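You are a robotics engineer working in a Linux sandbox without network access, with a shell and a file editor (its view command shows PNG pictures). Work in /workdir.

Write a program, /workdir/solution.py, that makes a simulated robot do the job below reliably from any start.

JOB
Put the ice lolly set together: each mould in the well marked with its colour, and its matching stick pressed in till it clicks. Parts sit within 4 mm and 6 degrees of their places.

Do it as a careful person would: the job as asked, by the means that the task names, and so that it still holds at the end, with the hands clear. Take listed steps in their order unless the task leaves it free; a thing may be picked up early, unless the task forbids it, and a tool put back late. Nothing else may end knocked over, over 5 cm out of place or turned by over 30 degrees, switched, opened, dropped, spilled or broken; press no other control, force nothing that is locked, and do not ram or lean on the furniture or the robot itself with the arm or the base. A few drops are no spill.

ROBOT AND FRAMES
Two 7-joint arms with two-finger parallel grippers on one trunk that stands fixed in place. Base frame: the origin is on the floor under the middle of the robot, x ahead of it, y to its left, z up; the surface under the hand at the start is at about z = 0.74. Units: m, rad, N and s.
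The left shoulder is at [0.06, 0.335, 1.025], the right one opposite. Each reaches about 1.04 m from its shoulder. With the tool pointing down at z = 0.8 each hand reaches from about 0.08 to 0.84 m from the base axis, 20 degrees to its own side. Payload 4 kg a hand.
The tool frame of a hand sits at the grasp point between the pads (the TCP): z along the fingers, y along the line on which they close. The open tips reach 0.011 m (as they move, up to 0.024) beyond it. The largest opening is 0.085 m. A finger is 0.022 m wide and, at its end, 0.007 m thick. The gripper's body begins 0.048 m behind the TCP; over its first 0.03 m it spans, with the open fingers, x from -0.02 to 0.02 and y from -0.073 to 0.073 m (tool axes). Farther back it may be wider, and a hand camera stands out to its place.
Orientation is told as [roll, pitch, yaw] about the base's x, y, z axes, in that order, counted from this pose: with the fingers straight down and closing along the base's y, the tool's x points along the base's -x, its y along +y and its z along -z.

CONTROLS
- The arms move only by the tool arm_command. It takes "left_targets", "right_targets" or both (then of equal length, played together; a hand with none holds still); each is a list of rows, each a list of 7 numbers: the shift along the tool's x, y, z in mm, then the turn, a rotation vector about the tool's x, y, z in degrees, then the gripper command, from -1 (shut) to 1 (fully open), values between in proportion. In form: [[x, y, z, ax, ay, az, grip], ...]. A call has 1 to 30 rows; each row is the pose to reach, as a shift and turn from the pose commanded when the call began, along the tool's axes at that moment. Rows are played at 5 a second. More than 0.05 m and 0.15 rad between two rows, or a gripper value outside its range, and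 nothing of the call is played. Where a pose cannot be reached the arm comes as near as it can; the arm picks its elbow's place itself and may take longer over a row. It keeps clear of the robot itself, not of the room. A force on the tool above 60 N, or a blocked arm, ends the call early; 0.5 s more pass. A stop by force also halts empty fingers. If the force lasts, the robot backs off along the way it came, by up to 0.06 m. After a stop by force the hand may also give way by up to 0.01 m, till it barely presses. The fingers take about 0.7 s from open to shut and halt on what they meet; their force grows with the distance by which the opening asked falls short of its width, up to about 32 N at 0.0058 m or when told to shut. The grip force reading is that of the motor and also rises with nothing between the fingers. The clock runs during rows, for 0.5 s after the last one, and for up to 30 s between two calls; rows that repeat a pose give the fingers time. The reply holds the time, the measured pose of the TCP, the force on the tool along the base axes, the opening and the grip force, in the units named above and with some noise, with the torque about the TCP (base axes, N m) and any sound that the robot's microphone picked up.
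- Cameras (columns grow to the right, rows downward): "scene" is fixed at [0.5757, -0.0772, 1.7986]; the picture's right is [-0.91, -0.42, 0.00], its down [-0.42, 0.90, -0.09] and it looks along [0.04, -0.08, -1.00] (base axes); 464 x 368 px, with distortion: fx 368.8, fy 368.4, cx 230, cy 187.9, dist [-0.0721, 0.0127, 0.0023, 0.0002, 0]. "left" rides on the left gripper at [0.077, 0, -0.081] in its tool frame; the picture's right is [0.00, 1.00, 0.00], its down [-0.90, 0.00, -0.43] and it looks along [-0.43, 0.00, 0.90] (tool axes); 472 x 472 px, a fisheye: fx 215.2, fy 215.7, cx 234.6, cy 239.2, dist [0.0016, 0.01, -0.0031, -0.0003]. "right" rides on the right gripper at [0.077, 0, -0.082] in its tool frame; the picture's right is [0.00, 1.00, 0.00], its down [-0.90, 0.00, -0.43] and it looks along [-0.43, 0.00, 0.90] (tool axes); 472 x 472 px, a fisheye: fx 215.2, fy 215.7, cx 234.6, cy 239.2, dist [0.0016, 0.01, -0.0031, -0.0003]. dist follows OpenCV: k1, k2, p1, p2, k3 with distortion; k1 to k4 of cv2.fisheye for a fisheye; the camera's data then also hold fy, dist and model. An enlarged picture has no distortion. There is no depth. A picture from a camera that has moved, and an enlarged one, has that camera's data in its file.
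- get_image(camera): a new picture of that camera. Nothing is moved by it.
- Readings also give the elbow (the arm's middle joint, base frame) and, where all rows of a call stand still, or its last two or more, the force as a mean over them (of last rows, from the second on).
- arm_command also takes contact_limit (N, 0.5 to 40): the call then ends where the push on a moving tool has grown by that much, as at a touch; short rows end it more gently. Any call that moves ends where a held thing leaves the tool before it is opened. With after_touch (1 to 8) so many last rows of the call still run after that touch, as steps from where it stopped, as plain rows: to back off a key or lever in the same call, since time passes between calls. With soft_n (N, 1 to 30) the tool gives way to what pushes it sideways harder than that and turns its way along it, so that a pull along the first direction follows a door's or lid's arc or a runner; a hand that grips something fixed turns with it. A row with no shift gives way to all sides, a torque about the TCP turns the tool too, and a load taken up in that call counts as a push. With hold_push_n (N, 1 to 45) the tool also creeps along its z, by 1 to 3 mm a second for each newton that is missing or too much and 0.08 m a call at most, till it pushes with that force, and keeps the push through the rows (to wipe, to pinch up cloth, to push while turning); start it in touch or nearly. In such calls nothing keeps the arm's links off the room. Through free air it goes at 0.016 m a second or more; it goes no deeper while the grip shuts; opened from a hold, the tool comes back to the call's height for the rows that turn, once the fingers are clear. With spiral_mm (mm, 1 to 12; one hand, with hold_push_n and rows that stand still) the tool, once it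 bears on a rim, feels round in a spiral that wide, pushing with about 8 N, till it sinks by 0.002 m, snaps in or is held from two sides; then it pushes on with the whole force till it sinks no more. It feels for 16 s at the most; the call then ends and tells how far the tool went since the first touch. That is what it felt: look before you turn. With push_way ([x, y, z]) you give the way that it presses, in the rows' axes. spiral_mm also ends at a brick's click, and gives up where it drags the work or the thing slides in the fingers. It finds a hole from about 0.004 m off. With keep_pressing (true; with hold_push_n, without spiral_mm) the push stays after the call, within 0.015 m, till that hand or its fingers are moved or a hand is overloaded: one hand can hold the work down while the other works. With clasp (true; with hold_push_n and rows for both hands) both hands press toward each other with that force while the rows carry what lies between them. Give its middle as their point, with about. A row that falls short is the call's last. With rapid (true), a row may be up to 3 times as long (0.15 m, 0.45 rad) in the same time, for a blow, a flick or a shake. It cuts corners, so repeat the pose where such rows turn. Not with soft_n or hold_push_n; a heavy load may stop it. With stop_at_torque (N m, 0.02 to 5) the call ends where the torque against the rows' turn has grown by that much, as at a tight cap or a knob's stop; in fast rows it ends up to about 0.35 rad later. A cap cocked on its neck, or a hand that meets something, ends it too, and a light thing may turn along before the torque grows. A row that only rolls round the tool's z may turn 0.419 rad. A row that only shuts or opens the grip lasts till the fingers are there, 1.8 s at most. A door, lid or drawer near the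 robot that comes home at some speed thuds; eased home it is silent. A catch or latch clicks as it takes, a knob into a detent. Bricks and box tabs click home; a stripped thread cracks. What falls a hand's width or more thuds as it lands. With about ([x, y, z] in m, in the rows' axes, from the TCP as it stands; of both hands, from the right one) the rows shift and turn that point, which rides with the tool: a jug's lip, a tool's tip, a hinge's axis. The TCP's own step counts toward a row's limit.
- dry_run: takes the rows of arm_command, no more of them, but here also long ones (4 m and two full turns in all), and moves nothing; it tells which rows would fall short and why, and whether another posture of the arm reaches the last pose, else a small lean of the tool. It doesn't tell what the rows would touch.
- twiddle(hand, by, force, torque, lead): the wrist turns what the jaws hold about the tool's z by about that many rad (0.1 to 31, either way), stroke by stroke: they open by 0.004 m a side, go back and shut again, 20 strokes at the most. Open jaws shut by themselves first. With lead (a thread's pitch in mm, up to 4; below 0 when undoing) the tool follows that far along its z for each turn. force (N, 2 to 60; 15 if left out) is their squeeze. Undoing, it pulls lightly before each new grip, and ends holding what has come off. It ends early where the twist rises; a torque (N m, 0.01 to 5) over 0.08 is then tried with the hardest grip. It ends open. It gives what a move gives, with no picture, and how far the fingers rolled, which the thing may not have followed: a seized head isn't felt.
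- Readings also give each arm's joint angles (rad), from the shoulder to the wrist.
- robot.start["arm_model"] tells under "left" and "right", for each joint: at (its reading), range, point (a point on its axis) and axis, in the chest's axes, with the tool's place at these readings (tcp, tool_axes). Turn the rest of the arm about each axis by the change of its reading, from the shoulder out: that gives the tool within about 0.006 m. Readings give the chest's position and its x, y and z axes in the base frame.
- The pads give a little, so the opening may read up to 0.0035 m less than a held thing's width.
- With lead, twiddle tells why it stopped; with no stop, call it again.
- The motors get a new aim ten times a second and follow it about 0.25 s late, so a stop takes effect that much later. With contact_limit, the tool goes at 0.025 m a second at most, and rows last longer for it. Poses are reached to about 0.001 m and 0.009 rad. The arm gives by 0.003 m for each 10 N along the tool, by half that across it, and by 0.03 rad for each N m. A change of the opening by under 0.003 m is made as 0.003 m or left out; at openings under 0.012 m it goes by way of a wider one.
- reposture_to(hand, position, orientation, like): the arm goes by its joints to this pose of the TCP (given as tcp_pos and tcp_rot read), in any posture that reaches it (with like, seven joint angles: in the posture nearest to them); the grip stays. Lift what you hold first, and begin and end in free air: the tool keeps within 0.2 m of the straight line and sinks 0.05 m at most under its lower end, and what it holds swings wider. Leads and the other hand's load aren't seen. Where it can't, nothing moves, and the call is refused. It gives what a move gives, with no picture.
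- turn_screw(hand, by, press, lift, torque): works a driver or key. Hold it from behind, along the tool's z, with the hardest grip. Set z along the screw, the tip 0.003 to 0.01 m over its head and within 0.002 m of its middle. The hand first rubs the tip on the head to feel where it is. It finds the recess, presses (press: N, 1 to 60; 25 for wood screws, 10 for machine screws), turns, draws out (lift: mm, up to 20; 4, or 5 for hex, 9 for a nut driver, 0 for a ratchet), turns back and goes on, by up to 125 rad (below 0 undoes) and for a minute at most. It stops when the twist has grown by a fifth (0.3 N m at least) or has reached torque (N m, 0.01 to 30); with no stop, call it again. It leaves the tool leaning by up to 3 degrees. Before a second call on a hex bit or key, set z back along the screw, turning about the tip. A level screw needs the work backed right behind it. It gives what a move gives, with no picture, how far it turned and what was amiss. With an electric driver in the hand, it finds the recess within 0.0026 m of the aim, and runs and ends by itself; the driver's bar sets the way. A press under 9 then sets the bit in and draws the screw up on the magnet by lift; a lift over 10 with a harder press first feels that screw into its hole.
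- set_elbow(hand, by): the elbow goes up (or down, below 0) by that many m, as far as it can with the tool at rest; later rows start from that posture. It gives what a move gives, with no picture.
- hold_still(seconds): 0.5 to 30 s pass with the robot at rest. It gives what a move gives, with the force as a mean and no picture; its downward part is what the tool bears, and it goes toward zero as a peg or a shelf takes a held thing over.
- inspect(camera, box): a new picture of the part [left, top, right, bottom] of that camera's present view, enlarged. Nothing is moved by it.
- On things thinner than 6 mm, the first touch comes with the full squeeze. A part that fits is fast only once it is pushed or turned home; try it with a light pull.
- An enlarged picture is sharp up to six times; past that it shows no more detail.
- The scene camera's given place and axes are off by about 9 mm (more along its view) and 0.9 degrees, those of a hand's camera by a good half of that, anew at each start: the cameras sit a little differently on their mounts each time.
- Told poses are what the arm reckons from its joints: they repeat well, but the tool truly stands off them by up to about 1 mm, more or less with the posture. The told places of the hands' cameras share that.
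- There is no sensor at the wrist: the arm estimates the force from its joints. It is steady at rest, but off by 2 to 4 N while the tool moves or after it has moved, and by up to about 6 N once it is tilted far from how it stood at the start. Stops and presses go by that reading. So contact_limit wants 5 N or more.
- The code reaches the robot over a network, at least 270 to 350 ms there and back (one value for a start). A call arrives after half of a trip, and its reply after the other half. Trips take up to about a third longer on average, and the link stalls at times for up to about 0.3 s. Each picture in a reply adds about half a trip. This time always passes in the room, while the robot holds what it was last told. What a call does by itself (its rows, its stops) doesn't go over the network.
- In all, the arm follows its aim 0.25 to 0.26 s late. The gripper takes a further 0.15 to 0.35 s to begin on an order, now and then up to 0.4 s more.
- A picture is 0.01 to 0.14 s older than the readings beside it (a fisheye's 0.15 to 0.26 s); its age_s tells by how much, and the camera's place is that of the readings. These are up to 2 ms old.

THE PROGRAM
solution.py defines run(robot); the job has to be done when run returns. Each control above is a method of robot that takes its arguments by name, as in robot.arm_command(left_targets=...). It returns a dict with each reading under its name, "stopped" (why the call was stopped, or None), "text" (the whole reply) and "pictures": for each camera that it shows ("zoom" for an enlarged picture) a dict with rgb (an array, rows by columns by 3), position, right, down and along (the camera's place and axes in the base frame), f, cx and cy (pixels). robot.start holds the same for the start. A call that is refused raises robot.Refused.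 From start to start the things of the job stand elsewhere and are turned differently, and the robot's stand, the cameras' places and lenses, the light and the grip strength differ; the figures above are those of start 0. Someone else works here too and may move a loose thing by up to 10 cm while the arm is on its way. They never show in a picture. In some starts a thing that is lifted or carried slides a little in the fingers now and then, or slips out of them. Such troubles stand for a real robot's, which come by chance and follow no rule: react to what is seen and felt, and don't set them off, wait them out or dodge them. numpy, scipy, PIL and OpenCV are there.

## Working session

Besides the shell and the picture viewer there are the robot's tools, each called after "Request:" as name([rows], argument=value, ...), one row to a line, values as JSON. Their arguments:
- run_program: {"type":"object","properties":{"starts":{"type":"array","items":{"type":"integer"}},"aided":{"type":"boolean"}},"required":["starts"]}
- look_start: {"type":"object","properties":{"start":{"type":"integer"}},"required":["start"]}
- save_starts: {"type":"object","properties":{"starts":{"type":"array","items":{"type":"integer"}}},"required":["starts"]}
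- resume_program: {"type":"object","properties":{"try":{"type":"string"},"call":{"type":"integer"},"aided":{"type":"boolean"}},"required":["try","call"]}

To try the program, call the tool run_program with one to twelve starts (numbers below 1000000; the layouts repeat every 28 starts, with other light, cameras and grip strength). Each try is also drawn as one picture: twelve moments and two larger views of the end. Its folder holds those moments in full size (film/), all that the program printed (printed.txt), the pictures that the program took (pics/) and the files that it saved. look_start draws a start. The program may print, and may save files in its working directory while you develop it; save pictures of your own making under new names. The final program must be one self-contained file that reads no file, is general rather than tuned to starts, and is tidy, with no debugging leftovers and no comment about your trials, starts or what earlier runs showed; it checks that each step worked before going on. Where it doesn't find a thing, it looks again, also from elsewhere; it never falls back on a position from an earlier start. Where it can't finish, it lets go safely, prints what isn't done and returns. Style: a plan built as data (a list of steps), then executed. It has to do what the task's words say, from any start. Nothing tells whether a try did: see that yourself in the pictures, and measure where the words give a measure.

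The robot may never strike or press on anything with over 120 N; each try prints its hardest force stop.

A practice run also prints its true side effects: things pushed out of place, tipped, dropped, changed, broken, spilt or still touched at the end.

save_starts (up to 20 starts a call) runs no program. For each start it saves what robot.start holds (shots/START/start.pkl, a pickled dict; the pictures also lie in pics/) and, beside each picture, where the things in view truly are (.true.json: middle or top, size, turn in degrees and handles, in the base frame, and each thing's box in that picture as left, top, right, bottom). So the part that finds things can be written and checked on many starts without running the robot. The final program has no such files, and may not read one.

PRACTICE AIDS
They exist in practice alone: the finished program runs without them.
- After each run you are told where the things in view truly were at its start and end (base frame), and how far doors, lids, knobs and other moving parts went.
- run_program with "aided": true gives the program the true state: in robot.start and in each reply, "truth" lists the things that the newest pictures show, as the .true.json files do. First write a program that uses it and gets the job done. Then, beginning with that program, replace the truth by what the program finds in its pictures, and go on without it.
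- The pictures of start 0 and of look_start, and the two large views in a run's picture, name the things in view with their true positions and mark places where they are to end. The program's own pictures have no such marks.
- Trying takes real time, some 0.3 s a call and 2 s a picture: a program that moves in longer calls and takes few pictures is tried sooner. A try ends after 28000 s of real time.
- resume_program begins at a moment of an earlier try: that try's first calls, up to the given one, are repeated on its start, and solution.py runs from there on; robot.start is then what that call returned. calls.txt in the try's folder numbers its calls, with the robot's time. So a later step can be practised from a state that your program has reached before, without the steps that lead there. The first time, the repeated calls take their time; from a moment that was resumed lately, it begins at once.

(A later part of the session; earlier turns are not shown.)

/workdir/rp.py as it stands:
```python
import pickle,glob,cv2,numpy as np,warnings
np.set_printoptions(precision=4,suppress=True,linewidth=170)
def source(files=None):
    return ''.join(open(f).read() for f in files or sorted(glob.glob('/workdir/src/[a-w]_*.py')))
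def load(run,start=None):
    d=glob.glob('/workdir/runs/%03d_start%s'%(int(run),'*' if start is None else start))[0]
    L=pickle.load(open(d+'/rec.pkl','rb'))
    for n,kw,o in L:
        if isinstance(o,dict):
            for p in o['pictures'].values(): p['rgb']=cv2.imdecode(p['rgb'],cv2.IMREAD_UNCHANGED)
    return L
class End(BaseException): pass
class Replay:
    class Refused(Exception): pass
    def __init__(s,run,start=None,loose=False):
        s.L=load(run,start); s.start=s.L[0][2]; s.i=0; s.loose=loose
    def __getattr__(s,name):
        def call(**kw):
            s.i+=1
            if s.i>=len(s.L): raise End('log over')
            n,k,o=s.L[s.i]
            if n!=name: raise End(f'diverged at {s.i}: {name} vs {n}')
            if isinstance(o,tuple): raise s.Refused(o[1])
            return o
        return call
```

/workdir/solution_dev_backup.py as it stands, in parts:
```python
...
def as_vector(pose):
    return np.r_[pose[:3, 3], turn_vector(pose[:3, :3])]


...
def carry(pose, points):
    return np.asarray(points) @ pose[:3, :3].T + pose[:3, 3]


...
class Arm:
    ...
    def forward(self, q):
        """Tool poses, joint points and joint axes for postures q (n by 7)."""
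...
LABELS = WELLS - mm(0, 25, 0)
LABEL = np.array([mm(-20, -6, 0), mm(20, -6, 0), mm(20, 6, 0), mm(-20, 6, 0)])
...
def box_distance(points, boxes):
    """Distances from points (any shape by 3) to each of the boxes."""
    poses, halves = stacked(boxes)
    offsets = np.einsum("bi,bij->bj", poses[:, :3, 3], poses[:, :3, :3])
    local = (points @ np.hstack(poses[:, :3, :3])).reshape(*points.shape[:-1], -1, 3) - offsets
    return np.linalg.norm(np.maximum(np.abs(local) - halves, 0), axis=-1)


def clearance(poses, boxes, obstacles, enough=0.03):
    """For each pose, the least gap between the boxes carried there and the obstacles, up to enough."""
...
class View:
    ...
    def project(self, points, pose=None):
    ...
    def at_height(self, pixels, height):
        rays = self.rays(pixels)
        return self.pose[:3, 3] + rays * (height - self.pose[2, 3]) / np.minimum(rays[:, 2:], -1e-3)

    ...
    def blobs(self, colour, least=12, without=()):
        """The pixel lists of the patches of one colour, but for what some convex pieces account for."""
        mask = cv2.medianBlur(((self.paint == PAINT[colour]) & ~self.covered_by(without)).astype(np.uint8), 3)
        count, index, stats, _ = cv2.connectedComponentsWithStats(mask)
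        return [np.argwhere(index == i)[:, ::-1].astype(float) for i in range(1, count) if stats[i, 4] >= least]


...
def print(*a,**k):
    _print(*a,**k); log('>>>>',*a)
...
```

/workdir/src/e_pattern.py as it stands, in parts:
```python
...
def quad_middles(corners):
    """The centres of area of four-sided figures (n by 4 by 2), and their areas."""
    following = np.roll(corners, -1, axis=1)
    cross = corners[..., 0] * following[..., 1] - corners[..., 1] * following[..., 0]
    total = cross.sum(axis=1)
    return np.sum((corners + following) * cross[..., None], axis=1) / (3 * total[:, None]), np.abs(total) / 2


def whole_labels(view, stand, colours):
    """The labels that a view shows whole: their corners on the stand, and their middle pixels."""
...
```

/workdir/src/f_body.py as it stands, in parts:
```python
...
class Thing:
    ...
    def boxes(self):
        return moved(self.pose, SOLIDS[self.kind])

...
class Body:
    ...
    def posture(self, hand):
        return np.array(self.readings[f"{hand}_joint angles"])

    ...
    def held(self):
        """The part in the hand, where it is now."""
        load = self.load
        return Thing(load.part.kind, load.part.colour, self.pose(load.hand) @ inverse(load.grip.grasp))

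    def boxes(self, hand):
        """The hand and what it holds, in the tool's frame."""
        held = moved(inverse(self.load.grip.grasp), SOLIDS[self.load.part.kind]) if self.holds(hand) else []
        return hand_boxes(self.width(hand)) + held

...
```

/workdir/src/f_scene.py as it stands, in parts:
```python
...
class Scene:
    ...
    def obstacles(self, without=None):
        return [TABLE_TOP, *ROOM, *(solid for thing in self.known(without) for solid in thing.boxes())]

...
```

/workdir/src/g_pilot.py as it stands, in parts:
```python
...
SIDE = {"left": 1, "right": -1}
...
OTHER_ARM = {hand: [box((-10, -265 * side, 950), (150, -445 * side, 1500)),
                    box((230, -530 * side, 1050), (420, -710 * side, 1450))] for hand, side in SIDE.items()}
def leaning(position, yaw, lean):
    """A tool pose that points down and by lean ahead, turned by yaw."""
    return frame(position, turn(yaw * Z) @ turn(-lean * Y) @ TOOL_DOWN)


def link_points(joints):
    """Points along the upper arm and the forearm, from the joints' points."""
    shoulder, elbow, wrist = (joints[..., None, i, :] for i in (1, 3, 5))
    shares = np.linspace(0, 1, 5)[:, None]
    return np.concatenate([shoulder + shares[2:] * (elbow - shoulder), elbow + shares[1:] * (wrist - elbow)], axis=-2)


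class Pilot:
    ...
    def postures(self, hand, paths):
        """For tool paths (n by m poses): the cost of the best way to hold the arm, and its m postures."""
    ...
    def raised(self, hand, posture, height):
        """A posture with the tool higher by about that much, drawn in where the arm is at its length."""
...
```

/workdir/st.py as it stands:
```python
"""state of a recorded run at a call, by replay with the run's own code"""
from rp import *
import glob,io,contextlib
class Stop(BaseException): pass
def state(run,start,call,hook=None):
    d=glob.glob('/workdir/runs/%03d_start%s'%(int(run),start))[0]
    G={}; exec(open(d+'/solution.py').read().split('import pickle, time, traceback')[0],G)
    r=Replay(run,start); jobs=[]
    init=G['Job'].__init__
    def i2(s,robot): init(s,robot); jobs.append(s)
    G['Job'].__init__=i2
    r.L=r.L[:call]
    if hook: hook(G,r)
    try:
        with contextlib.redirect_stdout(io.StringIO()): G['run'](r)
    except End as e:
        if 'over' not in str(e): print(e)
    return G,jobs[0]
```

```bash
cd /workdir; cat runs/017_start164802/log.txt | awk -F'[][]' '$2>300' | cut -c1-170 | head -230
```

```text
[309] measure orange stick seen 0.30 agree 0.97 bare 0.00 d [-0.1  1.  -0.3] r [-3.4 -0.4 -1.3]
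[311] measure orange stick seen 0.18 agree 0.92 bare 0.00 d [ 0.3  0.1 -0.1] r [-0.6 -0.1 -0.1]
[314] grip 0.0119 0.0120 [0.0001 0.0036] None
[316] in hand orange stick seen 0.08 agree 0.90 bare 0.00 d [ 0.4 -0.1  0.2] r [0.  0.  0.4]
[316] MOVE orange stick True left 12/-106 table [0.59 0.16] 6.1613 692.5000
[321] in hand orange stick seen 0.08 agree 0.82 bare 0.00 d [-0.2 -0.2  0.4] r [-0.   0.2 -0.2]
[323] lower -0.1 [-0.9, -0.5, 2.3] True 
[327] measure orange stick seen 0.30 agree 0.95 bare 0.00 d [-0.6 -0.  -0.4] r [-0.1 -0.2 -0.1]
[327] MOVE orange stick False right 28/-50 seat [ 0.637 -0.122] 0.5895 711.6000
[336] measure orange stick seen 0.30 agree 0.97 bare 0.00 d [ 0.7  1.6 -0. ] r [0.4 0.2 0. ]
[338] measure orange stick seen 0.30 agree 0.96 bare 0.00 d [-0.  -0.3  0.1] r [0.  0.  0.1]
[341] grip 0.0277 0.0280 [0.0007 0.0071] None
[342] >>>> seat stick orange: the orange stick slipped out of the fingers
[359] stand seen 1.41 agree 0.86 bare 0.03 d [-1.2 -2.7 -0.7] r [0.  0.  0.1] 3
[359] MOVE orange stick False left 28/-58 seat [ 0.636 -0.124] 1.2780 795.8000
[363] glide left True 30 [-0.85  0.32 -1.34 -0.04  0.46  0.73 -0.26]
[369] measure orange stick seen 0.31 agree 0.91 bare 0.00 d [0.5 0.4 1. ] r [0.  0.3 0.1]
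[371] measure orange stick seen 0.30 agree 0.95 bare 0.00 d [-0.2 -0.1  0.4] r [-0.1  0.1  0. ]
[374] grip 0.0281 0.0280 [0.0006 0.0055] None
[376] in hand orange stick seen 0.30 agree 0.87 bare 0.01 d [-0.   0.4  0.1] r [ 0.1 -0.3  0.1]
[376] MOVE orange stick True left 28/-58 seat [ 0.636 -0.124] 1.2780 829.8000
[378] >>>> seat stick orange: the orange stick slipped out of the fingers
[390] stand seen 1.83 agree 0.94 bare 0.01 d [0.5 0.6 0.4] r [-0.   0.   0.3] 3
[390] MOVE orange stick False right 28/-106 table [0.47 0.16] 5.7546 864.1000
[401] measure orange stick seen 0.29 agree 0.97 bare 0.00 d [ 1.7 -1.   1.2] r [0.7 1.5 0.3]
[403] measure orange stick seen 0.31 agree 0.97 bare 0.00 d [0.3 0.2 1.5] r [ 0.4 -0.   0.1]
[406] grip 0.0281 0.0280 [0.0003 0.0077] None
[408] in hand orange stick seen 0.28 agree 0.87 bare 0.00 d [0.3 0.  0.2] r [-0.3  0.1  0.2]
[408] MOVE orange stick True right 28/-106 table [0.47 0.16] 5.7546 915.4000
[414] in hand orange stick seen 0.29 agree 0.91 bare 0.00 d [0.8 1.8 0.6] r [-0.1 -0.1  0. ]
[417] lower 0.1 [-0.9, -1.1, -1.6] False 
[421] measure orange stick seen 0.30 agree 0.98 bare 0.00 d [ 0.1  0.4 -0.1] r [-0.1 -0.1  0.1]
[421] MOVE orange stick False left 28/-66 seat [ 0.636 -0.123] 1.9187 942.0000
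[434] measure orange stick seen 0.31 agree 0.87 bare 0.00 d [-0.3 -1.8 -0.3] r [ 0.5 -0.   0.1]
[436] measure orange stick seen 0.31 agree 0.88 bare 0.00 d [ 0.1 -0.2 -0.1] r [-0.4 -0.1  0. ]
[439] grip 0.0281 0.0280 [0.0004 0.0051] None
[441] in hand orange stick seen 0.31 agree 0.89 bare 0.00 d [-0.2 -0.6 -0.6] r [-0.2  0.1  0.4]
[441] MOVE orange stick True left 28/-66 seat [ 0.636 -0.123] 1.9187 990.4000
[443] >>>> seat stick orange: the orange stick slipped out of the fingers
[453] stand seen 0.82 agree 0.97 bare 0.02 d [-0.5 -2.  -0.9] r [ 0.  -0.  -0.3] 3
[453] MOVE orange stick False left 28/-75 seat [ 0.635 -0.126] 2.5385 1016.2000
[458] measure orange stick seen 0.31 agree 0.94 bare 0.00 d [-0.6  0.3  0.1] r [-0.1  0.   0.2]
[460] measure orange stick seen 0.31 agree 0.95 bare 0.00 d [-0.2  0.1  0.2] r [ 0.1 -0.1  0. ]
[463] grip 0.0281 0.0280 [0.0004 0.0044] None
[465] in hand orange stick seen 0.31 agree 0.87 bare 0.00 d [-0.2 -0.4  0.2] r [ 0.1 -0.   0.4]
[465] MOVE orange stick True left 28/-75 seat [ 0.635 -0.126] 2.5385 1038.6000
[471] in hand orange stick seen 0.30 agree 0.87 bare 0.00 d [ 0.1  0.3 -0.8] r [ 0.1 -1.6 -0. ]
[472] measure stand seen 0.66 agree 0.92 bare 0.05 d [1.2 2.7 0.7] r [ 0.  -0.1 -0. ]
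[473] measure orange mould seen 0.14 agree 1.00 bare 0.00 d [ 0.5  0.  -0.2] r [ 0. -0.  0.]
[475] in hand orange stick seen 0.31 agree 0.86 bare 0.00 d [ 0.2 -0.4 -0. ] r [ 0.1 -0.9 -0. ]
[476] measure orange mould seen 0.13 agree 1.00 bare 0.00 d [ 0.1 -0.2 -0. ] r [-0.  0. -0.]
[480] lower 0.6 [-3.2, 1.2, 2.0] False snap
[484] measure orange stick seen 0.15 agree 0.91 bare 0.00 d [-0.2 -1.5  0.7] r [-0.1  0.   0.2]
[484] MOVE red stick False right 12/106 table [0.38 0.07] 5.5440 1075.2000
[497] measure red stick seen 0.31 agree 0.99 bare 0.00 d [-0.1 -0.2  0.1] r [0.2 0.2 0. ]
[499] measure red stick seen 0.31 agree 0.97 bare 0.00 d [ 0.  -0.1  0.1] r [ 0.2 -0.1 -0.1]
[502] grip 0.0119 0.0120 [0.0008 0.0043] None
[504] in hand red stick seen 0.28 agree 0.95 bare 0.00 d [0.9 0.2 0.1] r [-0.  -0.1 -0.5]
[504] MOVE red stick True right 12/106 table [0.38 0.07] 5.5440 1129.7000
[505] >>>> seat stick red: the red stick slipped out of the fingers
[516] stand seen 0.85 agree 0.88 bare 0.01 d [1.7 2.  0.3] r [-0.   0.   0.2] 3
[516] MOVE red stick False right 28/106 table [ 0.38 -0.29] 5.5770 1153.5000
[521] measure red stick seen 0.30 agree 0.95 bare 0.00 d [-0.5 -0.6  0.5] r [ 2.2  0.4 -0.6]
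[523] measure red stick seen 0.26 agree 0.95 bare 0.00 d [-0.3 -0.1 -0.1] r [ 1.2  0.4 -0.3]
[526] grip 0.0281 0.0280 [0.0009 0.0051] None
[527] >>>> seat stick red: the red stick slipped out of the fingers
[538] stand seen 0.74 agree 0.91 bare 0.01 d [ 0.5 -0.9  0.4] r [-0.   0.  -0.3] 3
[538] MOVE red stick False right 28/106 table [ 0.5  -0.35] 6.4506 1200.3000
[543] measure red stick seen 0.31 agree 0.97 bare 0.00 d [-0.2 -0.5  0.3] r [ 1.   0.1 -0.3]
[545] measure red stick seen 0.27 agree 0.95 bare 0.00 d [-0.5 -0.2 -0.2] r [ 0.3  0.4 -0.1]
[548] grip 0.0281 0.0280 [0.0004 0.0029] None
[550] in hand red stick seen 0.16 agree 0.87 bare 0.00 d [ 0.4  0.3 -0.3] r [ 0.1 -0.3  0.3]
[550] MOVE red stick True right 28/106 table [ 0.5  -0.35] 6.4506 1225.3000
[551] >>>> seat stick red: the red stick slipped out of the fingers
[561] stand seen 0.56 agree 0.90 bare 0.01 d [ 0.2  0.5 -0.2] r [-0.   0.  -0.2] 3
[561] MOVE red stick False right 28/90 table [ 0.5  -0.35] 6.4536 1246.4000
[566] measure red stick seen 0.29 agree 0.98 bare 0.00 d [-0.2 -0.7  0.5] r [ 1.3  0.7 -0.4]
[568] measure red stick seen 0.27 agree 0.99 bare 0.00 d [0.1 0.4 0.3] r [ 0.3  0.1 -0.1]
[571] grip 0.0281 0.0280 [0.0007 0.0085] None
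[573] in hand red stick seen 0.15 agree 0.88 bare 0.00 d [ 0.1 -0.1 -0.7] r [0.2 0.1 0.9]
[573] MOVE red stick True right 28/90 table [ 0.5  -0.35] 6.4536 1271.9000
[577] >>>> seat stick red: the red stick slipped out of the fingers
[586] stand seen 1.83 agree 0.95 bare 0.01 d [-1.2 -1.5  0.5] r [0.  0.  0.1] 3
[586] MOVE red stick False left 28/-50 seat [ 0.643 -0.198] 0.7271 1299.6000
[596] measure red stick seen 0.30 agree 0.97 bare 0.00 d [-0.5 -2.2 -0.7] r [-0.9  0.6 -0.1]
[598] measure red stick seen 0.30 agree 0.99 bare 0.00 d [ 0.3 -0.1 -0.3] r [-0.4 -0.  -0.1]
[601] grip 0.0277 0.0280 [0.001  0.0056] None
[602] >>>> seat stick red: the red stick slipped out of the fingers
[602] MOVE purple stick False left 28/-106 table [0.65 0.16] 5.6037 1344.9000
[609] measure purple stick seen 0.30 agree 0.99 bare 0.00 d [-0.6  0.1  0.5] r [-1.3  0.5 -0. ]
[611] measure purple stick seen 0.31 agree 0.98 bare 0.00 d [ 0.3 -0.1  0.6] r [-0.3 -0.2 -0. ]
[614] grip 0.0281 0.0280 [0.0007 0.0075] None
[616] in hand purple stick seen 0.29 agree 0.91 bare 0.00 d [-0.8 -0.2 -0.3] r [-0.1 -0.  -0.2]
[616] MOVE purple stick True left 28/-106 table [0.65 0.16] 5.6037 1375.1000
[621] in hand purple stick seen 0.29 agree 0.90 bare 0.00 d [ 0.2  0.4 -0.1] r [-0. -0. -0.]
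[624] lower -1.2 [1.0, 0.3, 1.2] False 
[628] measure purple stick seen 0.29 agree 0.99 bare 0.00 d [ 0.3 -0.3 -0.7] r [ 0.1 -0.3  0. ]
[628] MOVE purple stick False left 28/-58 seat [ 0.567 -0.053] 1.0216 1396.5000
[633] measure purple stick seen 0.31 agree 0.88 bare 0.00 d [-0.2  0.   0.1] r [-0.1  0.4 -0. ]
[635] measure purple stick seen 0.30 agree 0.89 bare 0.01 d [ 0.3  0.3 -0.3] r [-0.1  0.1  0. ]
[638] grip 0.0281 0.0280 [0.0004 0.0025] None
[640] in hand purple stick seen 0.31 agree 0.83 bare 0.02 d [ 0.9  0.  -0. ] r [ 0.2 -0.1 -0.6]
[640] MOVE purple stick True left 28/-58 seat [ 0.567 -0.053] 1.0216 1417.8000
[646] in hand purple stick seen 0.31 agree 0.85 bare 0.04 d [-0.3  0.4 -0.6] r [ 0.  -0.3  0. ]
[647] measure stand seen 0.93 agree 0.98 bare 0.01 d [-0.9 -1.3 -1.2] r [ 0.  -0.   0.1]
[648] measure purple mould seen 0.13 agree 1.00 bare 0.00 d [-1.  -0.1 -0.1] r [ 0.  -0.   0.3]
[650] in hand purple stick seen 0.31 agree 0.85 bare 0.04 d [-0.3 -0.2 -0.1] r [-0.  -0.1  0. ]
[651] measure purple mould seen 0.14 agree 1.00 bare 0.00 d [-0.1  0.   0. ] r [0. 0. 0.]
[655] lower 0.2 [-1.5, 0.0, 3.1] False snap
[659] measure purple stick seen 0.15 agree 1.00 bare 0.00 d [-0.5 -0.4  0.2] r [-0.1  0.1  0.4]
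[659] MOVE blue stick False right 28/106 table [0.41 0.07] 5.6765 1455.5000
[673] measure blue stick seen 0.31 agree 0.92 bare 0.00 d [-0.4  2.3  0.9] r [ 0.1 -0.1  0.4]
[675] measure blue stick seen 0.26 agree 0.91 bare 0.00 d [-0.2  0.1 -0.3] r [ 0.1  0.3 -0. ]
[678] grip 0.0281 0.0280 [0.0004 0.0051] None
[680] in hand blue stick seen 0.16 agree 0.86 bare 0.00 d [ 0.2 -0.2 -0. ] r [ 0.1 -0.4  0.7]
[680] MOVE blue stick True right 28/106 table [0.41 0.07] 5.6765 1509.5000
[685] in hand blue stick seen 0.17 agree 0.87 bare 0.00 d [ 1.4  0.  -0.2] r [ 0.2 -0.1  0.2]
[688] lower -0.0 [0.4, 0.0, -0.1] False 
[692] measure blue stick seen 0.31 agree 0.90 bare 0.00 d [-0.4 -0.1  0.2] r [ 0.1  0.  -0.5]
[692] MOVE blue stick False left 28/-50 seat [ 0.571 -0.129] 0.8561 1533.8000
[702] glide left True 65 [ 0.31 -0.45  0.93  0.01 -0.76  0.08  0.7 ]
[707] measure blue stick seen 0.30 agree 0.93 bare 0.00 d [-1.5 -2.1 -0.9] r [-0.1 -0.2  0.2]
[709] measure blue stick seen 0.30 agree 0.94 bare 0.00 d [ 0.  -0.1 -0.3] r [-0.1  0.   0.1]
[712] grip 0.0277 0.0280 [0.0009 0.0045] None
[714] in hand blue stick seen 0.30 agree 0.87 bare 0.00 d [0.  0.9 0.1] r [-0.  0. -0.]
[714] MOVE blue stick True left 28/-50 seat [ 0.571 -0.129] 0.8561 1591.5000
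[714] travel 1 1 0.1200 0.0400
[716] >>>> seat stick blue: the blue stick slipped out of the fingers
[727] stand seen 0.93 agree 0.97 bare 0.01 d [-2.  -0.3  0.9] r [ 0.  -0.   0.2] 3
[746] stand seen 1.90 agree 0.94 bare 0.00 d [3.5 1.  0.4] r [ 0.  -0.  -0.4] 3
[746] MOVE blue stick False right 12/-55 seat [ 0.572 -0.128] 1.4486 1661.8000
[754] measure blue stick seen 0.26 agree 1.00 bare 0.00 d [1.  2.4 0.4] r [-0.4 -0.5 -0. ]
[756] measure blue stick seen 0.26 agree 1.00 bare 0.00 d [-0.1 -0.   0.3] r [ 0.1 -0.1  0.1]
[759] grip 0.0119 0.0120 [0.0007 0.004 ] None
[761] in hand blue stick seen 0.24 agree 0.94 bare 0.00 d [-0.4  1.   0.2] r [-0.3 -0.1 -0.1]
[761] MOVE blue stick True right 12/-55 seat [ 0.572 -0.128] 1.4486 1694.1000
[770] in hand blue stick seen 0.26 agree 0.84 bare 0.00 d [ 1.   0.7 -0.2] r [-0.  0.  0.]
[771] measure stand seen 0.97 agree 0.95 bare 0.00 d [-1.9  1.5 -0.3] r [-0.  0.  0.]
[772] measure blue mould seen 0.14 agree 0.96 bare 0.00 d [-0.1  0.4 -0. ] r [-0.   0.1 -0.3]
[774] in hand blue stick seen 0.26 agree 0.84 bare 0.00 d [0.  0.1 0.5] r [0.1 0.2 0. ]
[775] measure blue mould seen 0.12 agree 0.94 bare 0.00 d [ 0.1 -0.2 -0. ] r [ 0. -0.  0.]
[778] lower 1.1 [-1.6, -2.1, 1.3] True snap
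[782] measure blue stick seen 0.14 agree 1.00 bare 0.00 d [-0.2  0.6  0.2] r [-0.  -0.  -0.5]
[782] MOVE green stick False right 28/-106 table [ 0.38 -0.17] 4.5196 1737.0000
[787] measure green stick seen 0.30 agree 0.99 bare 0.00 d [0.4 2.  0.4] r [-1.1  0.6 -0.3]
[789] measure green stick seen 0.31 agree 0.99 bare 0.00 d [0.1 0.  0.6] r [-0.3 -0.1 -0.1]
[792] grip 0.0281 0.0280 [0.0004 0.0058] None
[794] in hand green stick seen 0.29 agree 0.92 bare 0.00 d [ 0.6  0.1 -0.3] r [ 0.  -0.2 -0.7]
[794] MOVE green stick True right 28/-106 table [ 0.38 -0.17] 4.5196 1762.5000
[799] in hand green stick seen 0.29 agree 0.94 bare 0.00 d [0.1 0.2 0.2] r [-0.1 -0.   0. ]
[802] lower -0.2 [0.1, -1.8, -0.5] False 
[806] measure green stick seen 0.29 agree 0.98 bare 0.00 d [ 0.9 -0.4 -0.1] r [ 0.1 -0.  -0. ]
[806] MOVE green stick False left 28/-58 seat [ 0.576 -0.202] 0.7550 1785.6000
[816] measure green stick seen 0.31 agree 0.88 bare 0.00 d [-0.7 -1.4 -0.3] r [-0.1  0.3  0.2]
[818] measure green stick seen 0.31 agree 0.90 bare 0.01 d [ 0.2 -0.  -0.1] r [-0.  -0.1 -0. ]
[821] grip 0.0281 0.0280 [0.0008 0.0078] None
[823] in hand green stick seen 0.31 agree 0.86 bare 0.01 d [ 0.6 -0.1 -0.4] r [ 0.  -0.1 -0.1]
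[823] MOVE green stick True left 28/-58 seat [ 0.576 -0.202] 0.7550 1827.3000
[829] in hand green stick seen 0.31 agree 0.83 bare 0.05 d [-0.4  0.3 -1.1] r [ 0.  -0.2  0. ]
[830] measure stand seen 0.98 agree 0.98 bare 0.00 d [-0.  -1.7 -0.7] r [-0.  -0.   0.1]
[831] measure green mould seen 0.14 agree 0.96 bare 0.00 d [ 0.3  0.1 -0. ] r [ 0.  -0.  -0.4]
[833] in hand green stick seen 0.31 agree 0.81 bare 0.06 d [-0.1  0.2  0.3] r [-0.1 -0.2  0. ]
[834] measure green mould seen 0.14 agree 0.99 bare 0.00 d [0.  0.2 0.1] r [-0.   0.   0.1]
[838] lower 0.4 [0.2, -0.6, 2.4] False snap
[842] measure green stick seen 0.15 agree 0.99 bare 0.00 d [ 0.5 -1.1  0.3] r [-0.   0.   0.2]
[854] stand seen 3.44 agree 0.93 bare 0.00 d [ 0.1 -1.  -0.1] r [ 0.  -0.1  0.2] 3
[907] stand seen 2.88 agree 0.88 bare 0.00 d [-0.2  1.8  1.8] r [0.  0.  0.2] 4
[907] MOVE red stick False right 28/-58 rim [ 0.643 -0.206] 4.9541 2050.2000
[907] travel 0 1 0 0.2000
[911] glide right True 55 [ 0.59  0.93  1.65  0.02 -1.44 -0.19  1.58]
[918] measure red stick seen 0.30 agree 0.97 bare 0.00 d [0.4 0.2 0.3] r [-0.1  0.1 -0. ]
[920] measure red stick seen 0.30 agree 0.96 bare 0.00 d [-0.1 -0.2  0.1] r [-0.1  0.  -0. ]
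[923] grip 0.0281 0.0280 [0.0005 0.0027] None
[925] in hand red stick seen 0.31 agree 0.87 bare 0.01 d [-0.1 -0.2  0.3] r [-0.1 -0.4 -1.2]
[925] MOVE red stick True right 28/-58 rim [ 0.643 -0.206] 4.9541 2098.8000
[925] >>>> seat stick red: there is no free way for the right arm
[925] >>>> seat stick red: there is no free way for the right arm
[925] >>>> seat stick red: there is no free way for the right arm
[925] >>>> seat stick red: there is no free way for the right arm
[925] >>>> seat stick red: there is no free way for the right arm
[925] >>>> inspect: there is no free way for the right arm
[925] >>>> inspect: there is no free way for the right arm
[925] >>>> inspect: there is no free way for the right arm
[925] >>>> inspect: there is no free way for the right arm
[925] >>>> inspect: there is no free way for the right arm
[925] >>>> review: there is no free way for the right arm
[925] >>>> review: there is no free way for the right arm
[925] >>>> review: there is no free way for the right arm
[925] >>>> review: there is no free way for the right arm
[925] >>>> review: there is no free way for the right arm
[925] >>>> park: there is no free way for the right arm
[925] >>>> park: there is no free way for the right arm
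[925] >>>> park: there is no free way for the right arm
[925] >>>> park: there is no free way for the right arm
[925] >>>> park: there is no free way for the right arm
[925] >>>> Not in place: red stick.
```

```bash
cd /workdir && python3 mv.py 17 2>&1 | tail -30; cat mv.py
```

```text
017_start164802 378 379 orange lolly stick [0.342 0.252 0.77 ] [0.332 0.26  0.76 ] -117.0 141.0 near 0.33 t 838.2
017_start192159 378 379 red lolly stick [ 0.705 -0.44   0.757] [ 0.71  -0.448  0.76 ] 33.0 33.0 near 0.14 t 868.1
017_start219516 361 362 blue lolly stick [ 0.579 -0.751  0.762] [ 0.572 -0.755  0.76 ] 101.0 103.0 near 0.23 t 840.9
017_start8 159 160 blue lolly mould [0.415 0.249 0.757] [0.422 0.252 0.751] 23.0 20.0 near 0.26 t 422.0
017_start82731 381 382 purple lolly stick [0.366 0.198 0.768] [0.368 0.188 0.772] 21.0 -165.0 near 0.22 t 819.8
"""mv.py RUN..: things that moved while no hand gripped near them"""
import sys,pickle,glob,numpy as np
for r in sys.argv[1:]:
  for d in sorted(glob.glob('runs/%03d_start*'%int(r))):
    if '012_start3' in d: continue
    L=pickle.load(open(d+'/rec.pkl','rb')); last={}; tcp=[]; ff=[]
    for i,(n,kw,o) in enumerate(L):
        ok=isinstance(o,dict) and 'left_tcp_pos' in o
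        tcp.append([o['left_tcp_pos'],o['right_tcp_pos']] if ok else tcp[-1]); ff.append([o['left_finger_force'],o['right_finger_force']] if ok else ff[-1])
        for t in o.get('truth',[]) if isinstance(o,dict) else ():
            n=t['name']+('L' if 'holder' in t['name'] and t['centre'][1]>-0.2 else ''); v=np.array(t['centre'])
            if n in last:
                j,u,y=last[n]
                if np.linalg.norm(v-u)>0.005:
                    D=np.minimum(*(np.linalg.norm(np.array(tcp[j:i+1])-p,axis=2) for p in (u,v)))
                    if not ((D<0.085)&(np.array(ff[j:i+1])>5)).any() or 'stand' in n or 'holder' in n: print(d[5:],j,i,n,u,v,y,t['yaw'],'near %.2f'%D.min(),'t',o['t'])
            last[n]=(i,v,t['yaw'])
```

```bash
cd /workdir && cat show.py; python3 show.py 17:164802 340-343; python3 show.py 17:164802 374-379; python3 show.py 17:164802 502-506;  python3 show.py 17:164802 573-578
```

```text
import sys
from rp import *
run=sys.argv[1]; st=None
if ':' in run: run,st=run.split(':')
L=load(run,st)
for rng in sys.argv[2:]:
    a,b=(rng.split('-')+[rng])[:2]
    for i in range(int(a),int(b)+1):
        n,kw,o=L[i]
        if isinstance(o,tuple): print(i,n,o); continue
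        h='left' if ('left_targets' in kw or kw.get('hand')=='left' or kw.get('camera')=='left') else 'right'
        if n in('inspect','get_image'): print(i,n,kw); continue
        t=kw.get(h+'_targets')
        print(i,n,h,(len(t),np.round(t[-1],1)) if t else '',{k:v for k,v in kw.items() if 'targets' not in k and n=='arm_command'},'pos',o[h+'_tcp_pos'],'F',o[h+'_force'],'w',o[h+'_width'],'t',o['t'],o.get('heard',''),(o['stopped'] or '')[:150])
340 arm_command right (4, array([ 0.6,  0.2, 35.2, -0.2, -0.1, -0.4, -0.1])) {'contact_limit': 7} pos [0.5591, 0.1431, 0.765] F [-1.5, 1.6, 0.2] w 0.0396 t 746.1  
341 arm_command right (1, array([ 0.,  0.,  0.,  0.,  0.,  0., -1.])) {} pos [0.5591, 0.1431, 0.7652] F [-1.2, 1.7, 0.1] w 0.0277 t 747.6  
342 arm_command right (5, array([ 41.4,  -0.1, -28. ,   0. ,   0. ,   0. ,  -1. ])) {'contact_limit': 15} pos [0.5592, 0.1432, 0.7966] F [-0.8, 1.0, -0.8] w 0.0 t 749.6  stopped in row 2 (right hand): the held thing left the tool; the commanded pose is now the measured one
343 arm_command right (11, array([ 166.1,   -0.2, -112.5,   -0.1,   -0. ,   -0. ,   -1. ])) {} pos [0.5588, 0.144, 0.9981] F [-0.3, 1.0, -1.5] w 0.0 t 752.8  
374 arm_command left (1, array([ 0.,  0.,  0.,  0.,  0.,  0., -1.])) {} pos [0.5532, 0.1389, 0.7671] F [-1.7, -2.2, 0.7] w 0.0281 t 826.5  
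375 arm_command left (5, array([ 37.1,   0.2, -33.5,   0. ,   0. ,   0. ,  -1. ])) {'contact_limit': 15} pos [0.5527, 0.1385, 0.8165] F [-1.8, -0.9, -0.8] w 0.0281 t 829.8  
376 inspect {'camera': 'left', 'box': [138, 136, 340, 338]}
377 arm_command left (7, array([ 89.6,   0.9, -81.2,  -0.1,  -0. ,  -0. ,  -1. ])) {} pos [0.5531, 0.1385, 0.9372] F [-1.5, -0.5, -0.9] w 0.0281 t 832.7  
378 arm_command left (25, array([ 11.2, 158.5, -55.4,  -3.5,  13.7, 117.9,  -1. ])) {} pos [0.5698, 0.0962, 0.9452] F [-1.7, -0.7, 0.3] w 0.0 t 834.9 thud stopped in row 8 (left hand): the held thing left the tool; the commanded pose is now the measured one
379 arm_command left (12, array([ 23. ,  -7.1, -34.1, -12.1, -35.5, -27.5,  -1. ])) {} pos [0.5637, 0.0863, 0.9854] F [1.3, -0.8, 0.1] w 0.0 t 838.2  
502 arm_command right (1, array([ 0.,  0.,  0.,  0.,  0.,  0., -1.])) {} pos [0.5607, -0.4401, 0.7807] F [-0.8, 0.2, -0.2] w 0.0119 t 1126.4  
503 arm_command right (5, array([ -0.2,   0.2, -50. ,   0. ,   0. ,   0. ,  -1. ])) {'contact_limit': 15} pos [0.5607, -0.4401, 0.8312] F [0.2, 0.4, -0.2] w 0.0119 t 1129.7  
504 inspect {'camera': 'right', 'box': [112, 135, 331, 354]}
505 arm_command right (7, array([  -1.2,    0.8, -119.9,   -0.1,   -0. ,   -0.1,   -1. ])) {} pos [0.5606, -0.4401, 0.9107] F [-0.2, -0.1, -0.4] w 0.0 t 1131.8  stopped in row 4 (right hand): the held thing left the tool; the commanded pose is now the measured one
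506 arm_command right (4, array([  0.1,  -0.4, -40.2,  -0. ,   0. ,  -0.1,  -1. ])) {} pos [0.5605, -0.4397, 0.9508] F [0.3, -1.6, -0.9] w 0.0 t 1133.6  
573 inspect {'camera': 'right', 'box': [149, 232, 299, 382]}
574 arm_command right (7, array([ -33.3,   -1. , -114.8,    0. ,   -0.1,   -0.1,   -1. ])) {} pos [0.5875, -0.4316, 0.9396] F [0.2, -1.6, -1.5] w 0.0281 t 1274.9  
575 arm_command right (25, array([ -63.4, -104.5,   15.1,  -32.2,    3. , -113.6,   -1. ])) {} pos [0.4942, -0.3503, 0.9433] F [-0.5, 0.2, -1.8] w 0.0281 t 1280.8  
576 arm_command right (4, array([ 22.7,  -2.6,  -2.6,  -1.9,  -1.9, -14.1,  -1. ])) {} pos [0.4768, -0.3356, 0.94] F [0.1, 0.4, -1.1] w 0.0274 t 1282.5  
577 arm_command right (7, array([ 33.3,  -0.9, 115. ,  -0.1,   0. ,  -0.3,  -1. ])) {} pos [0.4768, -0.3362, 0.9336] F [0.2, 0.1, -2.5] w 0.0 t 1283.2 thud stopped in row 1 (right hand): the held thing left the tool; the commanded pose is now the measured one
578 arm_command right (8, array([-74.6, -11.6,   9.7,   0.6,  27.3,  13.9,  -1. ])) {} pos [0.5343, -0.3851, 0.9443] F [0.0, -2.4, -0.9] w 0.0 t 1285.8  
```

```bash
cd /workdir && cat > sl.py <<'EOF'
"""sl.py RUN..: all slips: time since grip, height, speed"""
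import sys,pickle,glob,numpy as np
for r in sys.argv[1:]:
  for d in sorted(glob.glob('runs/%03d_start*'%int(r))):
    L=pickle.load(open(d+'/rec.pkl','rb')); held={}; n_g=0; out=[]; ff=[]
    for i,(n,kw,o) in enumerate(L):
        if not isinstance(o,dict) or 'left_tcp_pos' not in o: continue
        for h in ('left','right'):
            f,w=o[h+'_finger_force'],o[h+'_width']
            if f>10 and w>0.004:
                if h not in held: held[h]=(i,o['t'],np.array(o[h+'_tcp_pos']),w,f); n_g+=1; ff.append(f)
            elif h in held:
                j,t,p,w0,f0=held.pop(h)
                if w<0.002: out.append('   call %d (+%d) dt %.1f w %.0f f %.0f dz %.3f dist %.3f %s'%(i,i-j,o['t']-t,1000*w0,f0,o[h+'_tcp_pos'][2]-p[2],np.linalg.norm(o[h+'_tcp_pos']-p),n))
    print(d[5:],'grips',n_g,'force %.0f'%np.median(ff or [0]),'slips',len(out)); [print(x) for x in out]
EOF
python3 sl.py 14 16 17
```

```text
014_start1 grips 27 force 44 slips 0
014_start11 grips 15 force 43 slips 0
014_start2 grips 13 force 27 slips 0
014_start4 grips 14 force 31 slips 0
014_start5 grips 16 force 32 slips 0
014_start7 grips 18 force 30 slips 2
   call 630 (+86) dt 269.6 w 12 f 30 dz 0.250 dist 0.469 arm_command
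   call 742 (+1) dt 1.7 w 12 f 30 dz 0.025 dist 0.025 arm_command
016_start10 grips 16 force 42 slips 0
016_start12 grips 14 force 32 slips 0
016_start13 grips 17 force 29 slips 2
   call 116 (+3) dt 5.2 w 26 f 29 dz 0.136 dist 0.136 arm_command
   call 480 (+3) dt 5.6 w 28 f 29 dz 0.165 dist 0.165 arm_command
016_start14 grips 18 force 43 slips 2
   call 380 (+3) dt 5.8 w 12 f 43 dz 0.133 dist 0.133 arm_command
   call 484 (+1) dt 2.5 w 28 f 43 dz 0.046 dist 0.046 arm_command
016_start15 grips 14 force 23 slips 0
016_start16 grips 16 force 34 slips 0
016_start4 grips 18 force 31 slips 0
016_start6 grips 19 force 27 slips 4
   call 293 (+1) dt 2.6 w 28 f 27 dz 0.049 dist 0.049 arm_command
   call 462 (+1) dt 2.6 w 28 f 27 dz 0.046 dist 0.046 arm_command
   call 886 (+1) dt 2.9 w 28 f 26 dz 0.050 dist 0.050 arm_command
   call 1109 (+1) dt 3.1 w 28 f 26 dz 0.050 dist 0.050 arm_command
016_start8 grips 14 force 20 slips 0
016_start9 grips 16 force 30 slips 0
017_start110088 grips 16 force 26 slips 0
017_start137445 grips 0 force 0 slips 0
017_start164802 grips 26 force 36 slips 8
   call 342 (+1) dt 2.0 w 28 f 35 dz 0.031 dist 0.031 arm_command
   call 378 (+4) dt 8.4 w 28 f 35 dz 0.178 dist 0.184 arm_command
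   call 443 (+4) dt 8.5 w 28 f 36 dz 0.224 dist 0.224 arm_command
   call 505 (+3) dt 5.4 w 12 f 36 dz 0.130 dist 0.130 arm_command
   call 527 (+1) dt 2.2 w 28 f 36 dz 0.036 dist 0.036 arm_command
   call 551 (+3) dt 5.6 w 28 f 36 dz 0.153 dist 0.153 arm_command
   call 602 (+1) dt 2.0 w 28 f 36 dz 0.034 dist 0.034 arm_command
   call 716 (+4) dt 9.1 w 28 f 36 dz 0.232 dist 0.242 arm_command
017_start192159 grips 15 force 44 slips 2
   call 378 (+3) dt 5.1 w 28 f 44 dz 0.118 dist 0.118 arm_command
   call 547 (+4) dt 11.6 w 28 f 44 dz 0.217 dist 0.298 arm_command
017_start219516 grips 18 force 22 slips 1
   call 361 (+3) dt 5.9 w 12 f 23 dz 0.170 dist 0.170 arm_command
017_start246873 grips 12 force 32 slips 0
017_start274230 grips 17 force 39 slips 0
017_start28017 grips 16 force 27 slips 1
   call 237 (+1) dt 1.9 w 26 f 27 dz 0.029 dist 0.029 arm_command
017_start301587 grips 19 force 43 slips 0
017_start55374 grips 14 force 44 slips 0
017_start8 grips 18 force 20 slips 1
   call 159 (+4) dt 9.2 w 26 f 20 dz 0.166 dist 0.198 arm_command
017_start82731 grips 17 force 21 slips 1
   call 381 (+4) dt 11.1 w 28 f 20 dz 0.224 dist 0.244 arm_command
```

```bash
cd /workdir && cat pic.py; python3 show.py 17:137445 55-100 | grep -n -E "inspect|get_image"
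```

```text
import sys
from rp import *
run=sys.argv[1]; st=None
if ':' in run: run,st=run.split(':')
L=load(run,st)
cols,sz=int(sys.argv[2]),int(sys.argv[3])
ims=[]
for rng in sys.argv[4:]:
    a,b=(rng.split('-')+[rng])[:2]
    for i in range(int(a),min(int(b)+1,len(L))):
        o=L[i][2]
        if isinstance(o,dict):
            for k,p in o['pictures'].items():
                im=p['rgb'][...,::-1]; s=sz/max(im.shape[:2]); im=cv2.resize(im,None,fx=s,fy=s,interpolation=cv2.INTER_AREA)
                t=np.zeros((sz,sz,3),np.uint8); t[:im.shape[0],:im.shape[1]]=im
                cv2.putText(t,str(i),(3,16),0,0.55,(0,255,255),2); ims.append(t)
while len(ims)%cols: ims.append(np.zeros((sz,sz,3),np.uint8))
cv2.imwrite('v/a.png',np.vstack([np.hstack(ims[i:i+cols]) for i in range(0,len(ims),cols)]))
1:55 get_image {'camera': 'right'}
4:58 inspect {'camera': 'right', 'box': [116, 70, 339, 293]}
8:62 inspect {'camera': 'right', 'box': [110, 88, 355, 333]}
12:66 inspect {'camera': 'right', 'box': [128, 56, 351, 280]}
15:69 inspect {'camera': 'right', 'box': [109, 57, 352, 300]}
23:77 inspect {'camera': 'left', 'box': [109, 57, 352, 300]}
28:82 inspect {'camera': 'left', 'box': [137, 70, 333, 266]}
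34:88 inspect {'camera': 'left', 'box': [112, 54, 344, 285]}
41:95 inspect {'camera': 'left', 'box': [128, 56, 352, 280]}
44:98 get_image {'camera': 'left'}
```

```bash
cd /workdir && cat > t13.py <<'EOF'
import os; os.environ['OPENBLAS_NUM_THREADS']='1'
from st import *
G,job=state(17,164802,100000)
globals().update({k:v for k,v in G.items() if not k.startswith('__') and k!='print'})
b,p,sc=job.body,job.pilot,job.scene; h='right'; arm=b.arms[h]
q=b.posture(h); obs=sc.obstacles()
middle = p.postures(h, leaning((0.5, 0.2 * SIDE[h], 1.08), 0, 0.3)[None, None])[1][0, 0]
print(middle)
s=p.raised(h,q,0.2)
Q=np.linspace(s,middle,12); tools,joints,_=arm.forward(Q)
for i in range(12):
    D=box_distance(link_points(joints[i]),obs+OTHER_ARM[h]).min(axis=0)
    print(tools[i,:3,3],tools[i,:3,2],joints[i,3],joints[i,5],clearance(tools[i],b.boxes(h),obs),D.min().round(3),D.argmin(),len(obs))
EOF
python3 t13.py; python3 pic.py 17:137445 4 420 77 82 88 95 160-190
```

```text
[-0.5264  0.3102 -1.1955  1.62    0.4984  1.1866  2.386 ]
[ 0.4763 -0.3451  1.0171] [ 0.428  -0.6068 -0.6698] [0.1002 0.0414 1.2191] [ 0.3437 -0.1574  1.2244] 0.03 0.101 2 44
[ 0.4603 -0.3635  0.9364] [ 0.1986 -0.5856 -0.7859] [0.1622 0.0144 1.2443] [ 0.3987 -0.1824  1.1797] 0.03 0.148 2 44
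[ 0.4352 -0.3654  0.8738] [-0.0058 -0.5209 -0.8536] [ 0.2151 -0.0241  1.2689] [ 0.4369 -0.2044  1.138 ] 0.03 0.191 2 44
[ 0.411  -0.3524  0.8313] [-0.165  -0.4313 -0.887 ] [ 0.2565 -0.0715  1.2926] [ 0.462  -0.219   1.1059] 0.016285450541273394 0.222 2 44
[ 0.3947 -0.3287  0.8092] [-0.27   -0.3344 -0.9029] [ 0.285  -0.1248  1.3153] [ 0.4782 -0.2254  1.0887] -0.01839712070040292 0.231 4 44
[ 0.3899 -0.3001  0.8062] [-0.32   -0.2425 -0.9159] [ 0.2997 -0.1806  1.3368] [ 0.4889 -0.2252  1.0897] -0.021608746752113057 0.233 33 44
[ 0.3968 -0.2716  0.8206] [-0.3173 -0.1618 -0.9344] [ 0.3009 -0.2356  1.3567] [ 0.495  -0.2217  1.1099] 0.00017097967819993537 0.249 4 44
[ 0.4131 -0.2469  0.8507] [-0.2657 -0.0949 -0.9594] [ 0.2894 -0.2865  1.3749] [ 0.4954 -0.2177  1.1476] 0.03 0.256 4 44
[ 0.4349 -0.2279  0.8945] [-0.1697 -0.0435 -0.9845] [ 0.267  -0.3303  1.3912] [ 0.4874 -0.2145  1.1992] 0.03 0.262 4 44
[ 0.4573 -0.2143  0.9499] [-0.0363 -0.0097 -0.9993] [ 0.2362 -0.3647  1.4054] [ 0.4685 -0.2115  1.2592] 0.03 0.267 4 44
[ 0.4756 -0.2044  1.0142] [ 0.1236  0.0047 -0.9923] [ 0.1999 -0.3882  1.4175] [ 0.4374 -0.206   1.3213] 0.03 0.271 4 44
[ 0.4864 -0.1948  1.0836] [ 0.2955  0.0001 -0.9554] [ 0.1614 -0.3998  1.4273] [ 0.395  -0.195   1.3793] 0.03 0.276 4 44
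```

View /workdir/v/a.png

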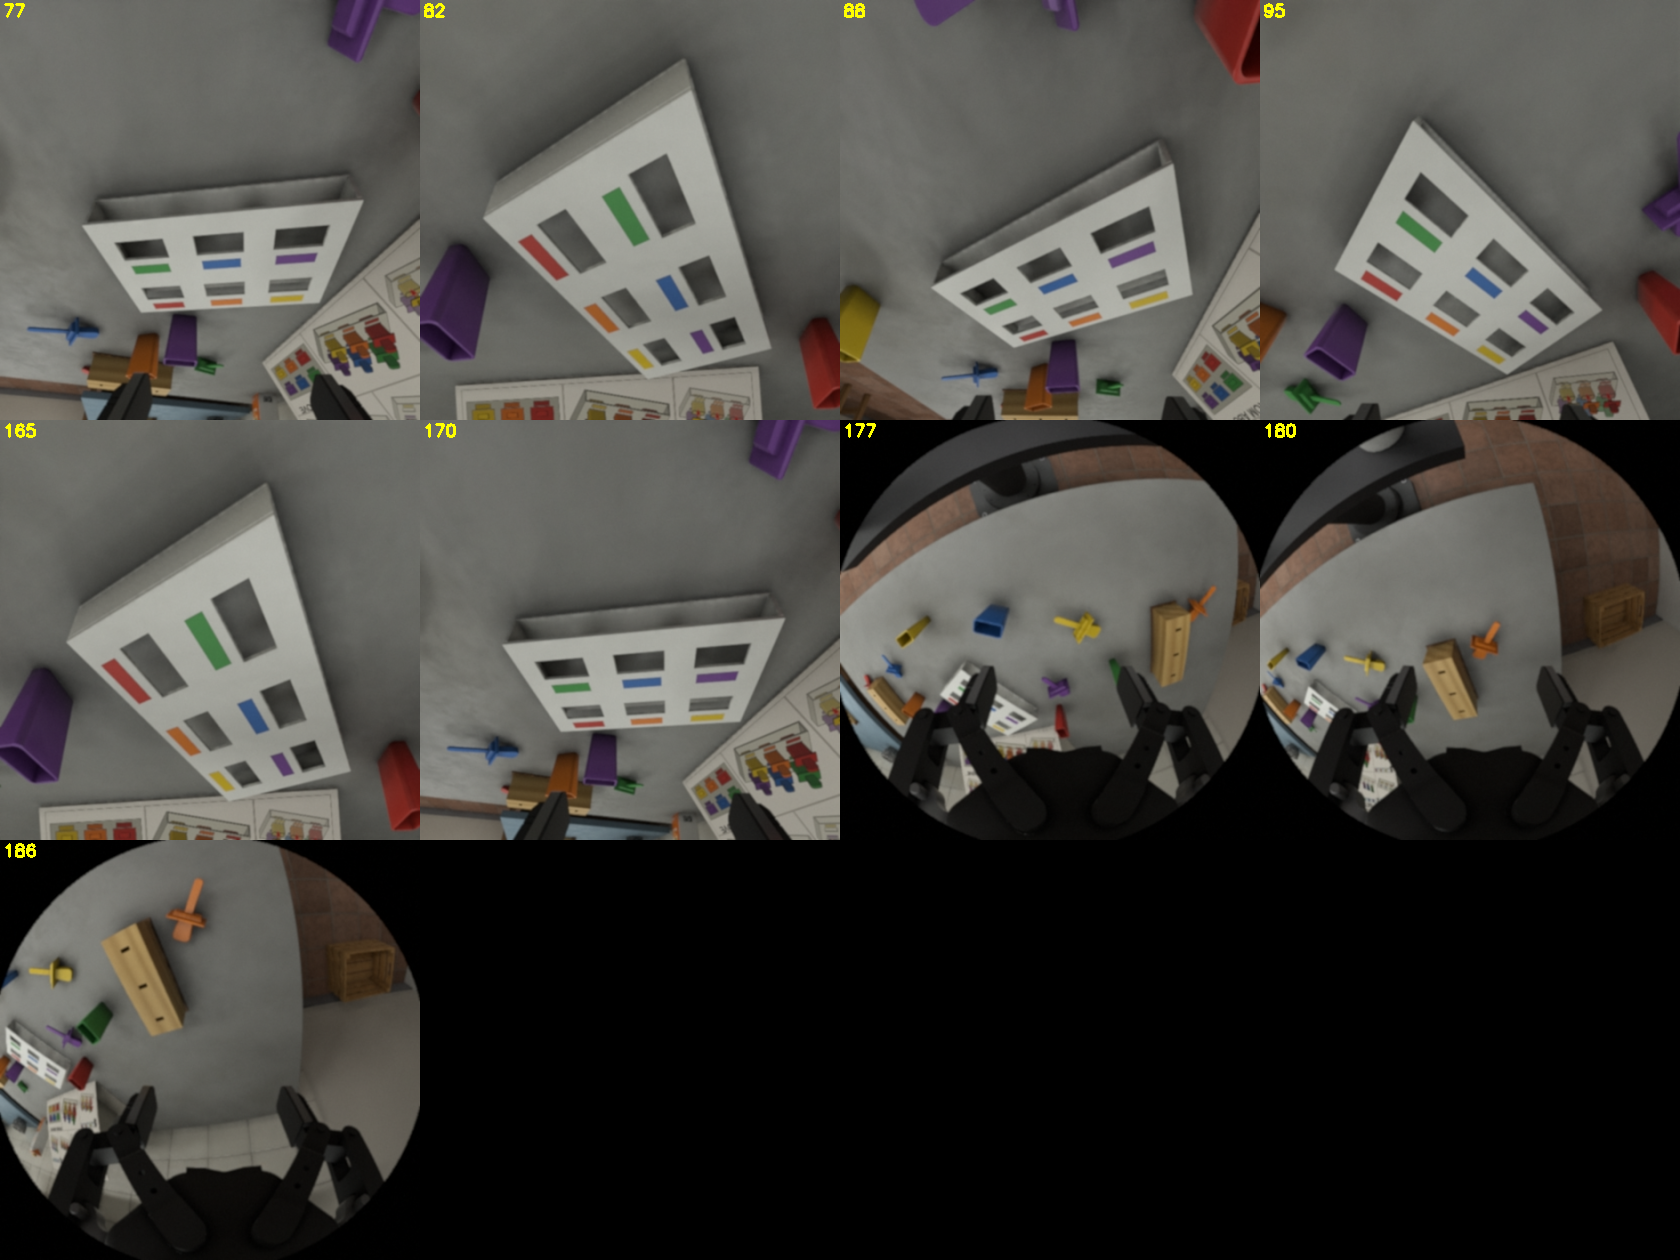

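```bash
cd /workdir && cat > t14.py <<'EOF'
import os; os.environ['OPENBLAS_NUM_THREADS']='1'
from st import *
C=[]
def hook(G,r):
    f=G['find_mount']
    def fm(v,s,c):
        o=f(v,s,c); C.append((v,s,c,o)); return o
    G['find_mount']=fm
G,job=state(17,137445,200,hook)
globals().update({k:v for k,v in G.items() if not k.startswith('__') and k!='print'})
for views,stand,colours,o in C:
    print([len(whole_labels(v,stand,colours)[1]) for v in views], None if o is None else as_vector(o[0]), as_vector(stand))
views,stand,colours,o=C[1]
for view in views[-4:]:
    for site, colour in zip(LABELS, colours):
        corners, place = view.project(carry(stand, LABEL + site)), carry(stand, site)
        area = quad_middles(corners[None])[1][0]
        for blob in view.blobs(colour):
            d=np.linalg.norm(view.at_height(blob.mean(axis=0), place[2]) - place)
            if d<0.05: print(colour,'%.0f d %.3f conv %.2f ratio %.2f'%(area,d,len(blob)/cv2.contourArea(cv2.convexHull(blob.astype(np.float32))),len(blob)/area),end=' | ')
    print()
EOF
python3 t14.py
```

```text
[0, 0, 0, 0, 1, 1, 6, 6, 5, 3] [ 0.0021 -0.0007 -0.0074 -0.0059 -0.0122  0.0011] [ 0.6611 -0.1685  0.74    0.      0.      0.499 ]
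[0, 0, 0, 0, 1, 3, 1, 3] None [ 0.6662 -0.1658  0.7402  0.     -0.0003  0.4985]
[0, 0, 0, 0, 1, 1, 3, 1] None [ 0.6653 -0.1665  0.74    0.      0.      0.4978]
green 427 d 0.008 conv 1.08 ratio 0.65 | blue 465 d 0.007 conv 1.07 ratio 0.79 | purple 508 d 0.006 conv 1.05 ratio 0.68 | red 227 d 0.007 conv 1.20 ratio 0.54 | orange 243 d 0.005 conv 1.09 ratio 0.67 | yellow 261 d 0.005 conv 1.11 ratio 0.71 | 
green 1605 d 0.005 conv 1.01 ratio 0.77 | blue 745 d 0.004 conv 1.03 ratio 0.86 | purple 405 d 0.002 conv 1.05 ratio 0.73 | red 1077 d 0.006 conv 1.04 ratio 0.77 | orange 545 d 0.005 conv 1.06 ratio 0.82 | yellow 313 d 0.004 conv 1.10 ratio 0.82 | 
green 340 d 0.009 conv 1.07 ratio 0.62 | blue 492 d 0.008 conv 1.04 ratio 0.82 | purple 749 d 0.008 conv 1.03 ratio 0.69 | red 205 d 0.007 conv 1.12 ratio 0.56 | orange 278 d 0.006 conv 1.07 ratio 0.71 | yellow 392 d 0.006 conv 1.06 ratio 0.72 | 
green 981 d 0.006 conv 1.02 ratio 0.74 | blue 631 d 0.004 conv 1.04 ratio 0.84 | purple 429 d 0.002 conv 1.06 ratio 0.71 | red 609 d 0.007 conv 1.03 ratio 0.71 | orange 416 d 0.005 conv 1.05 ratio 0.78 | yellow 297 d 0.002 conv 1.06 ratio 0.79 | 
```

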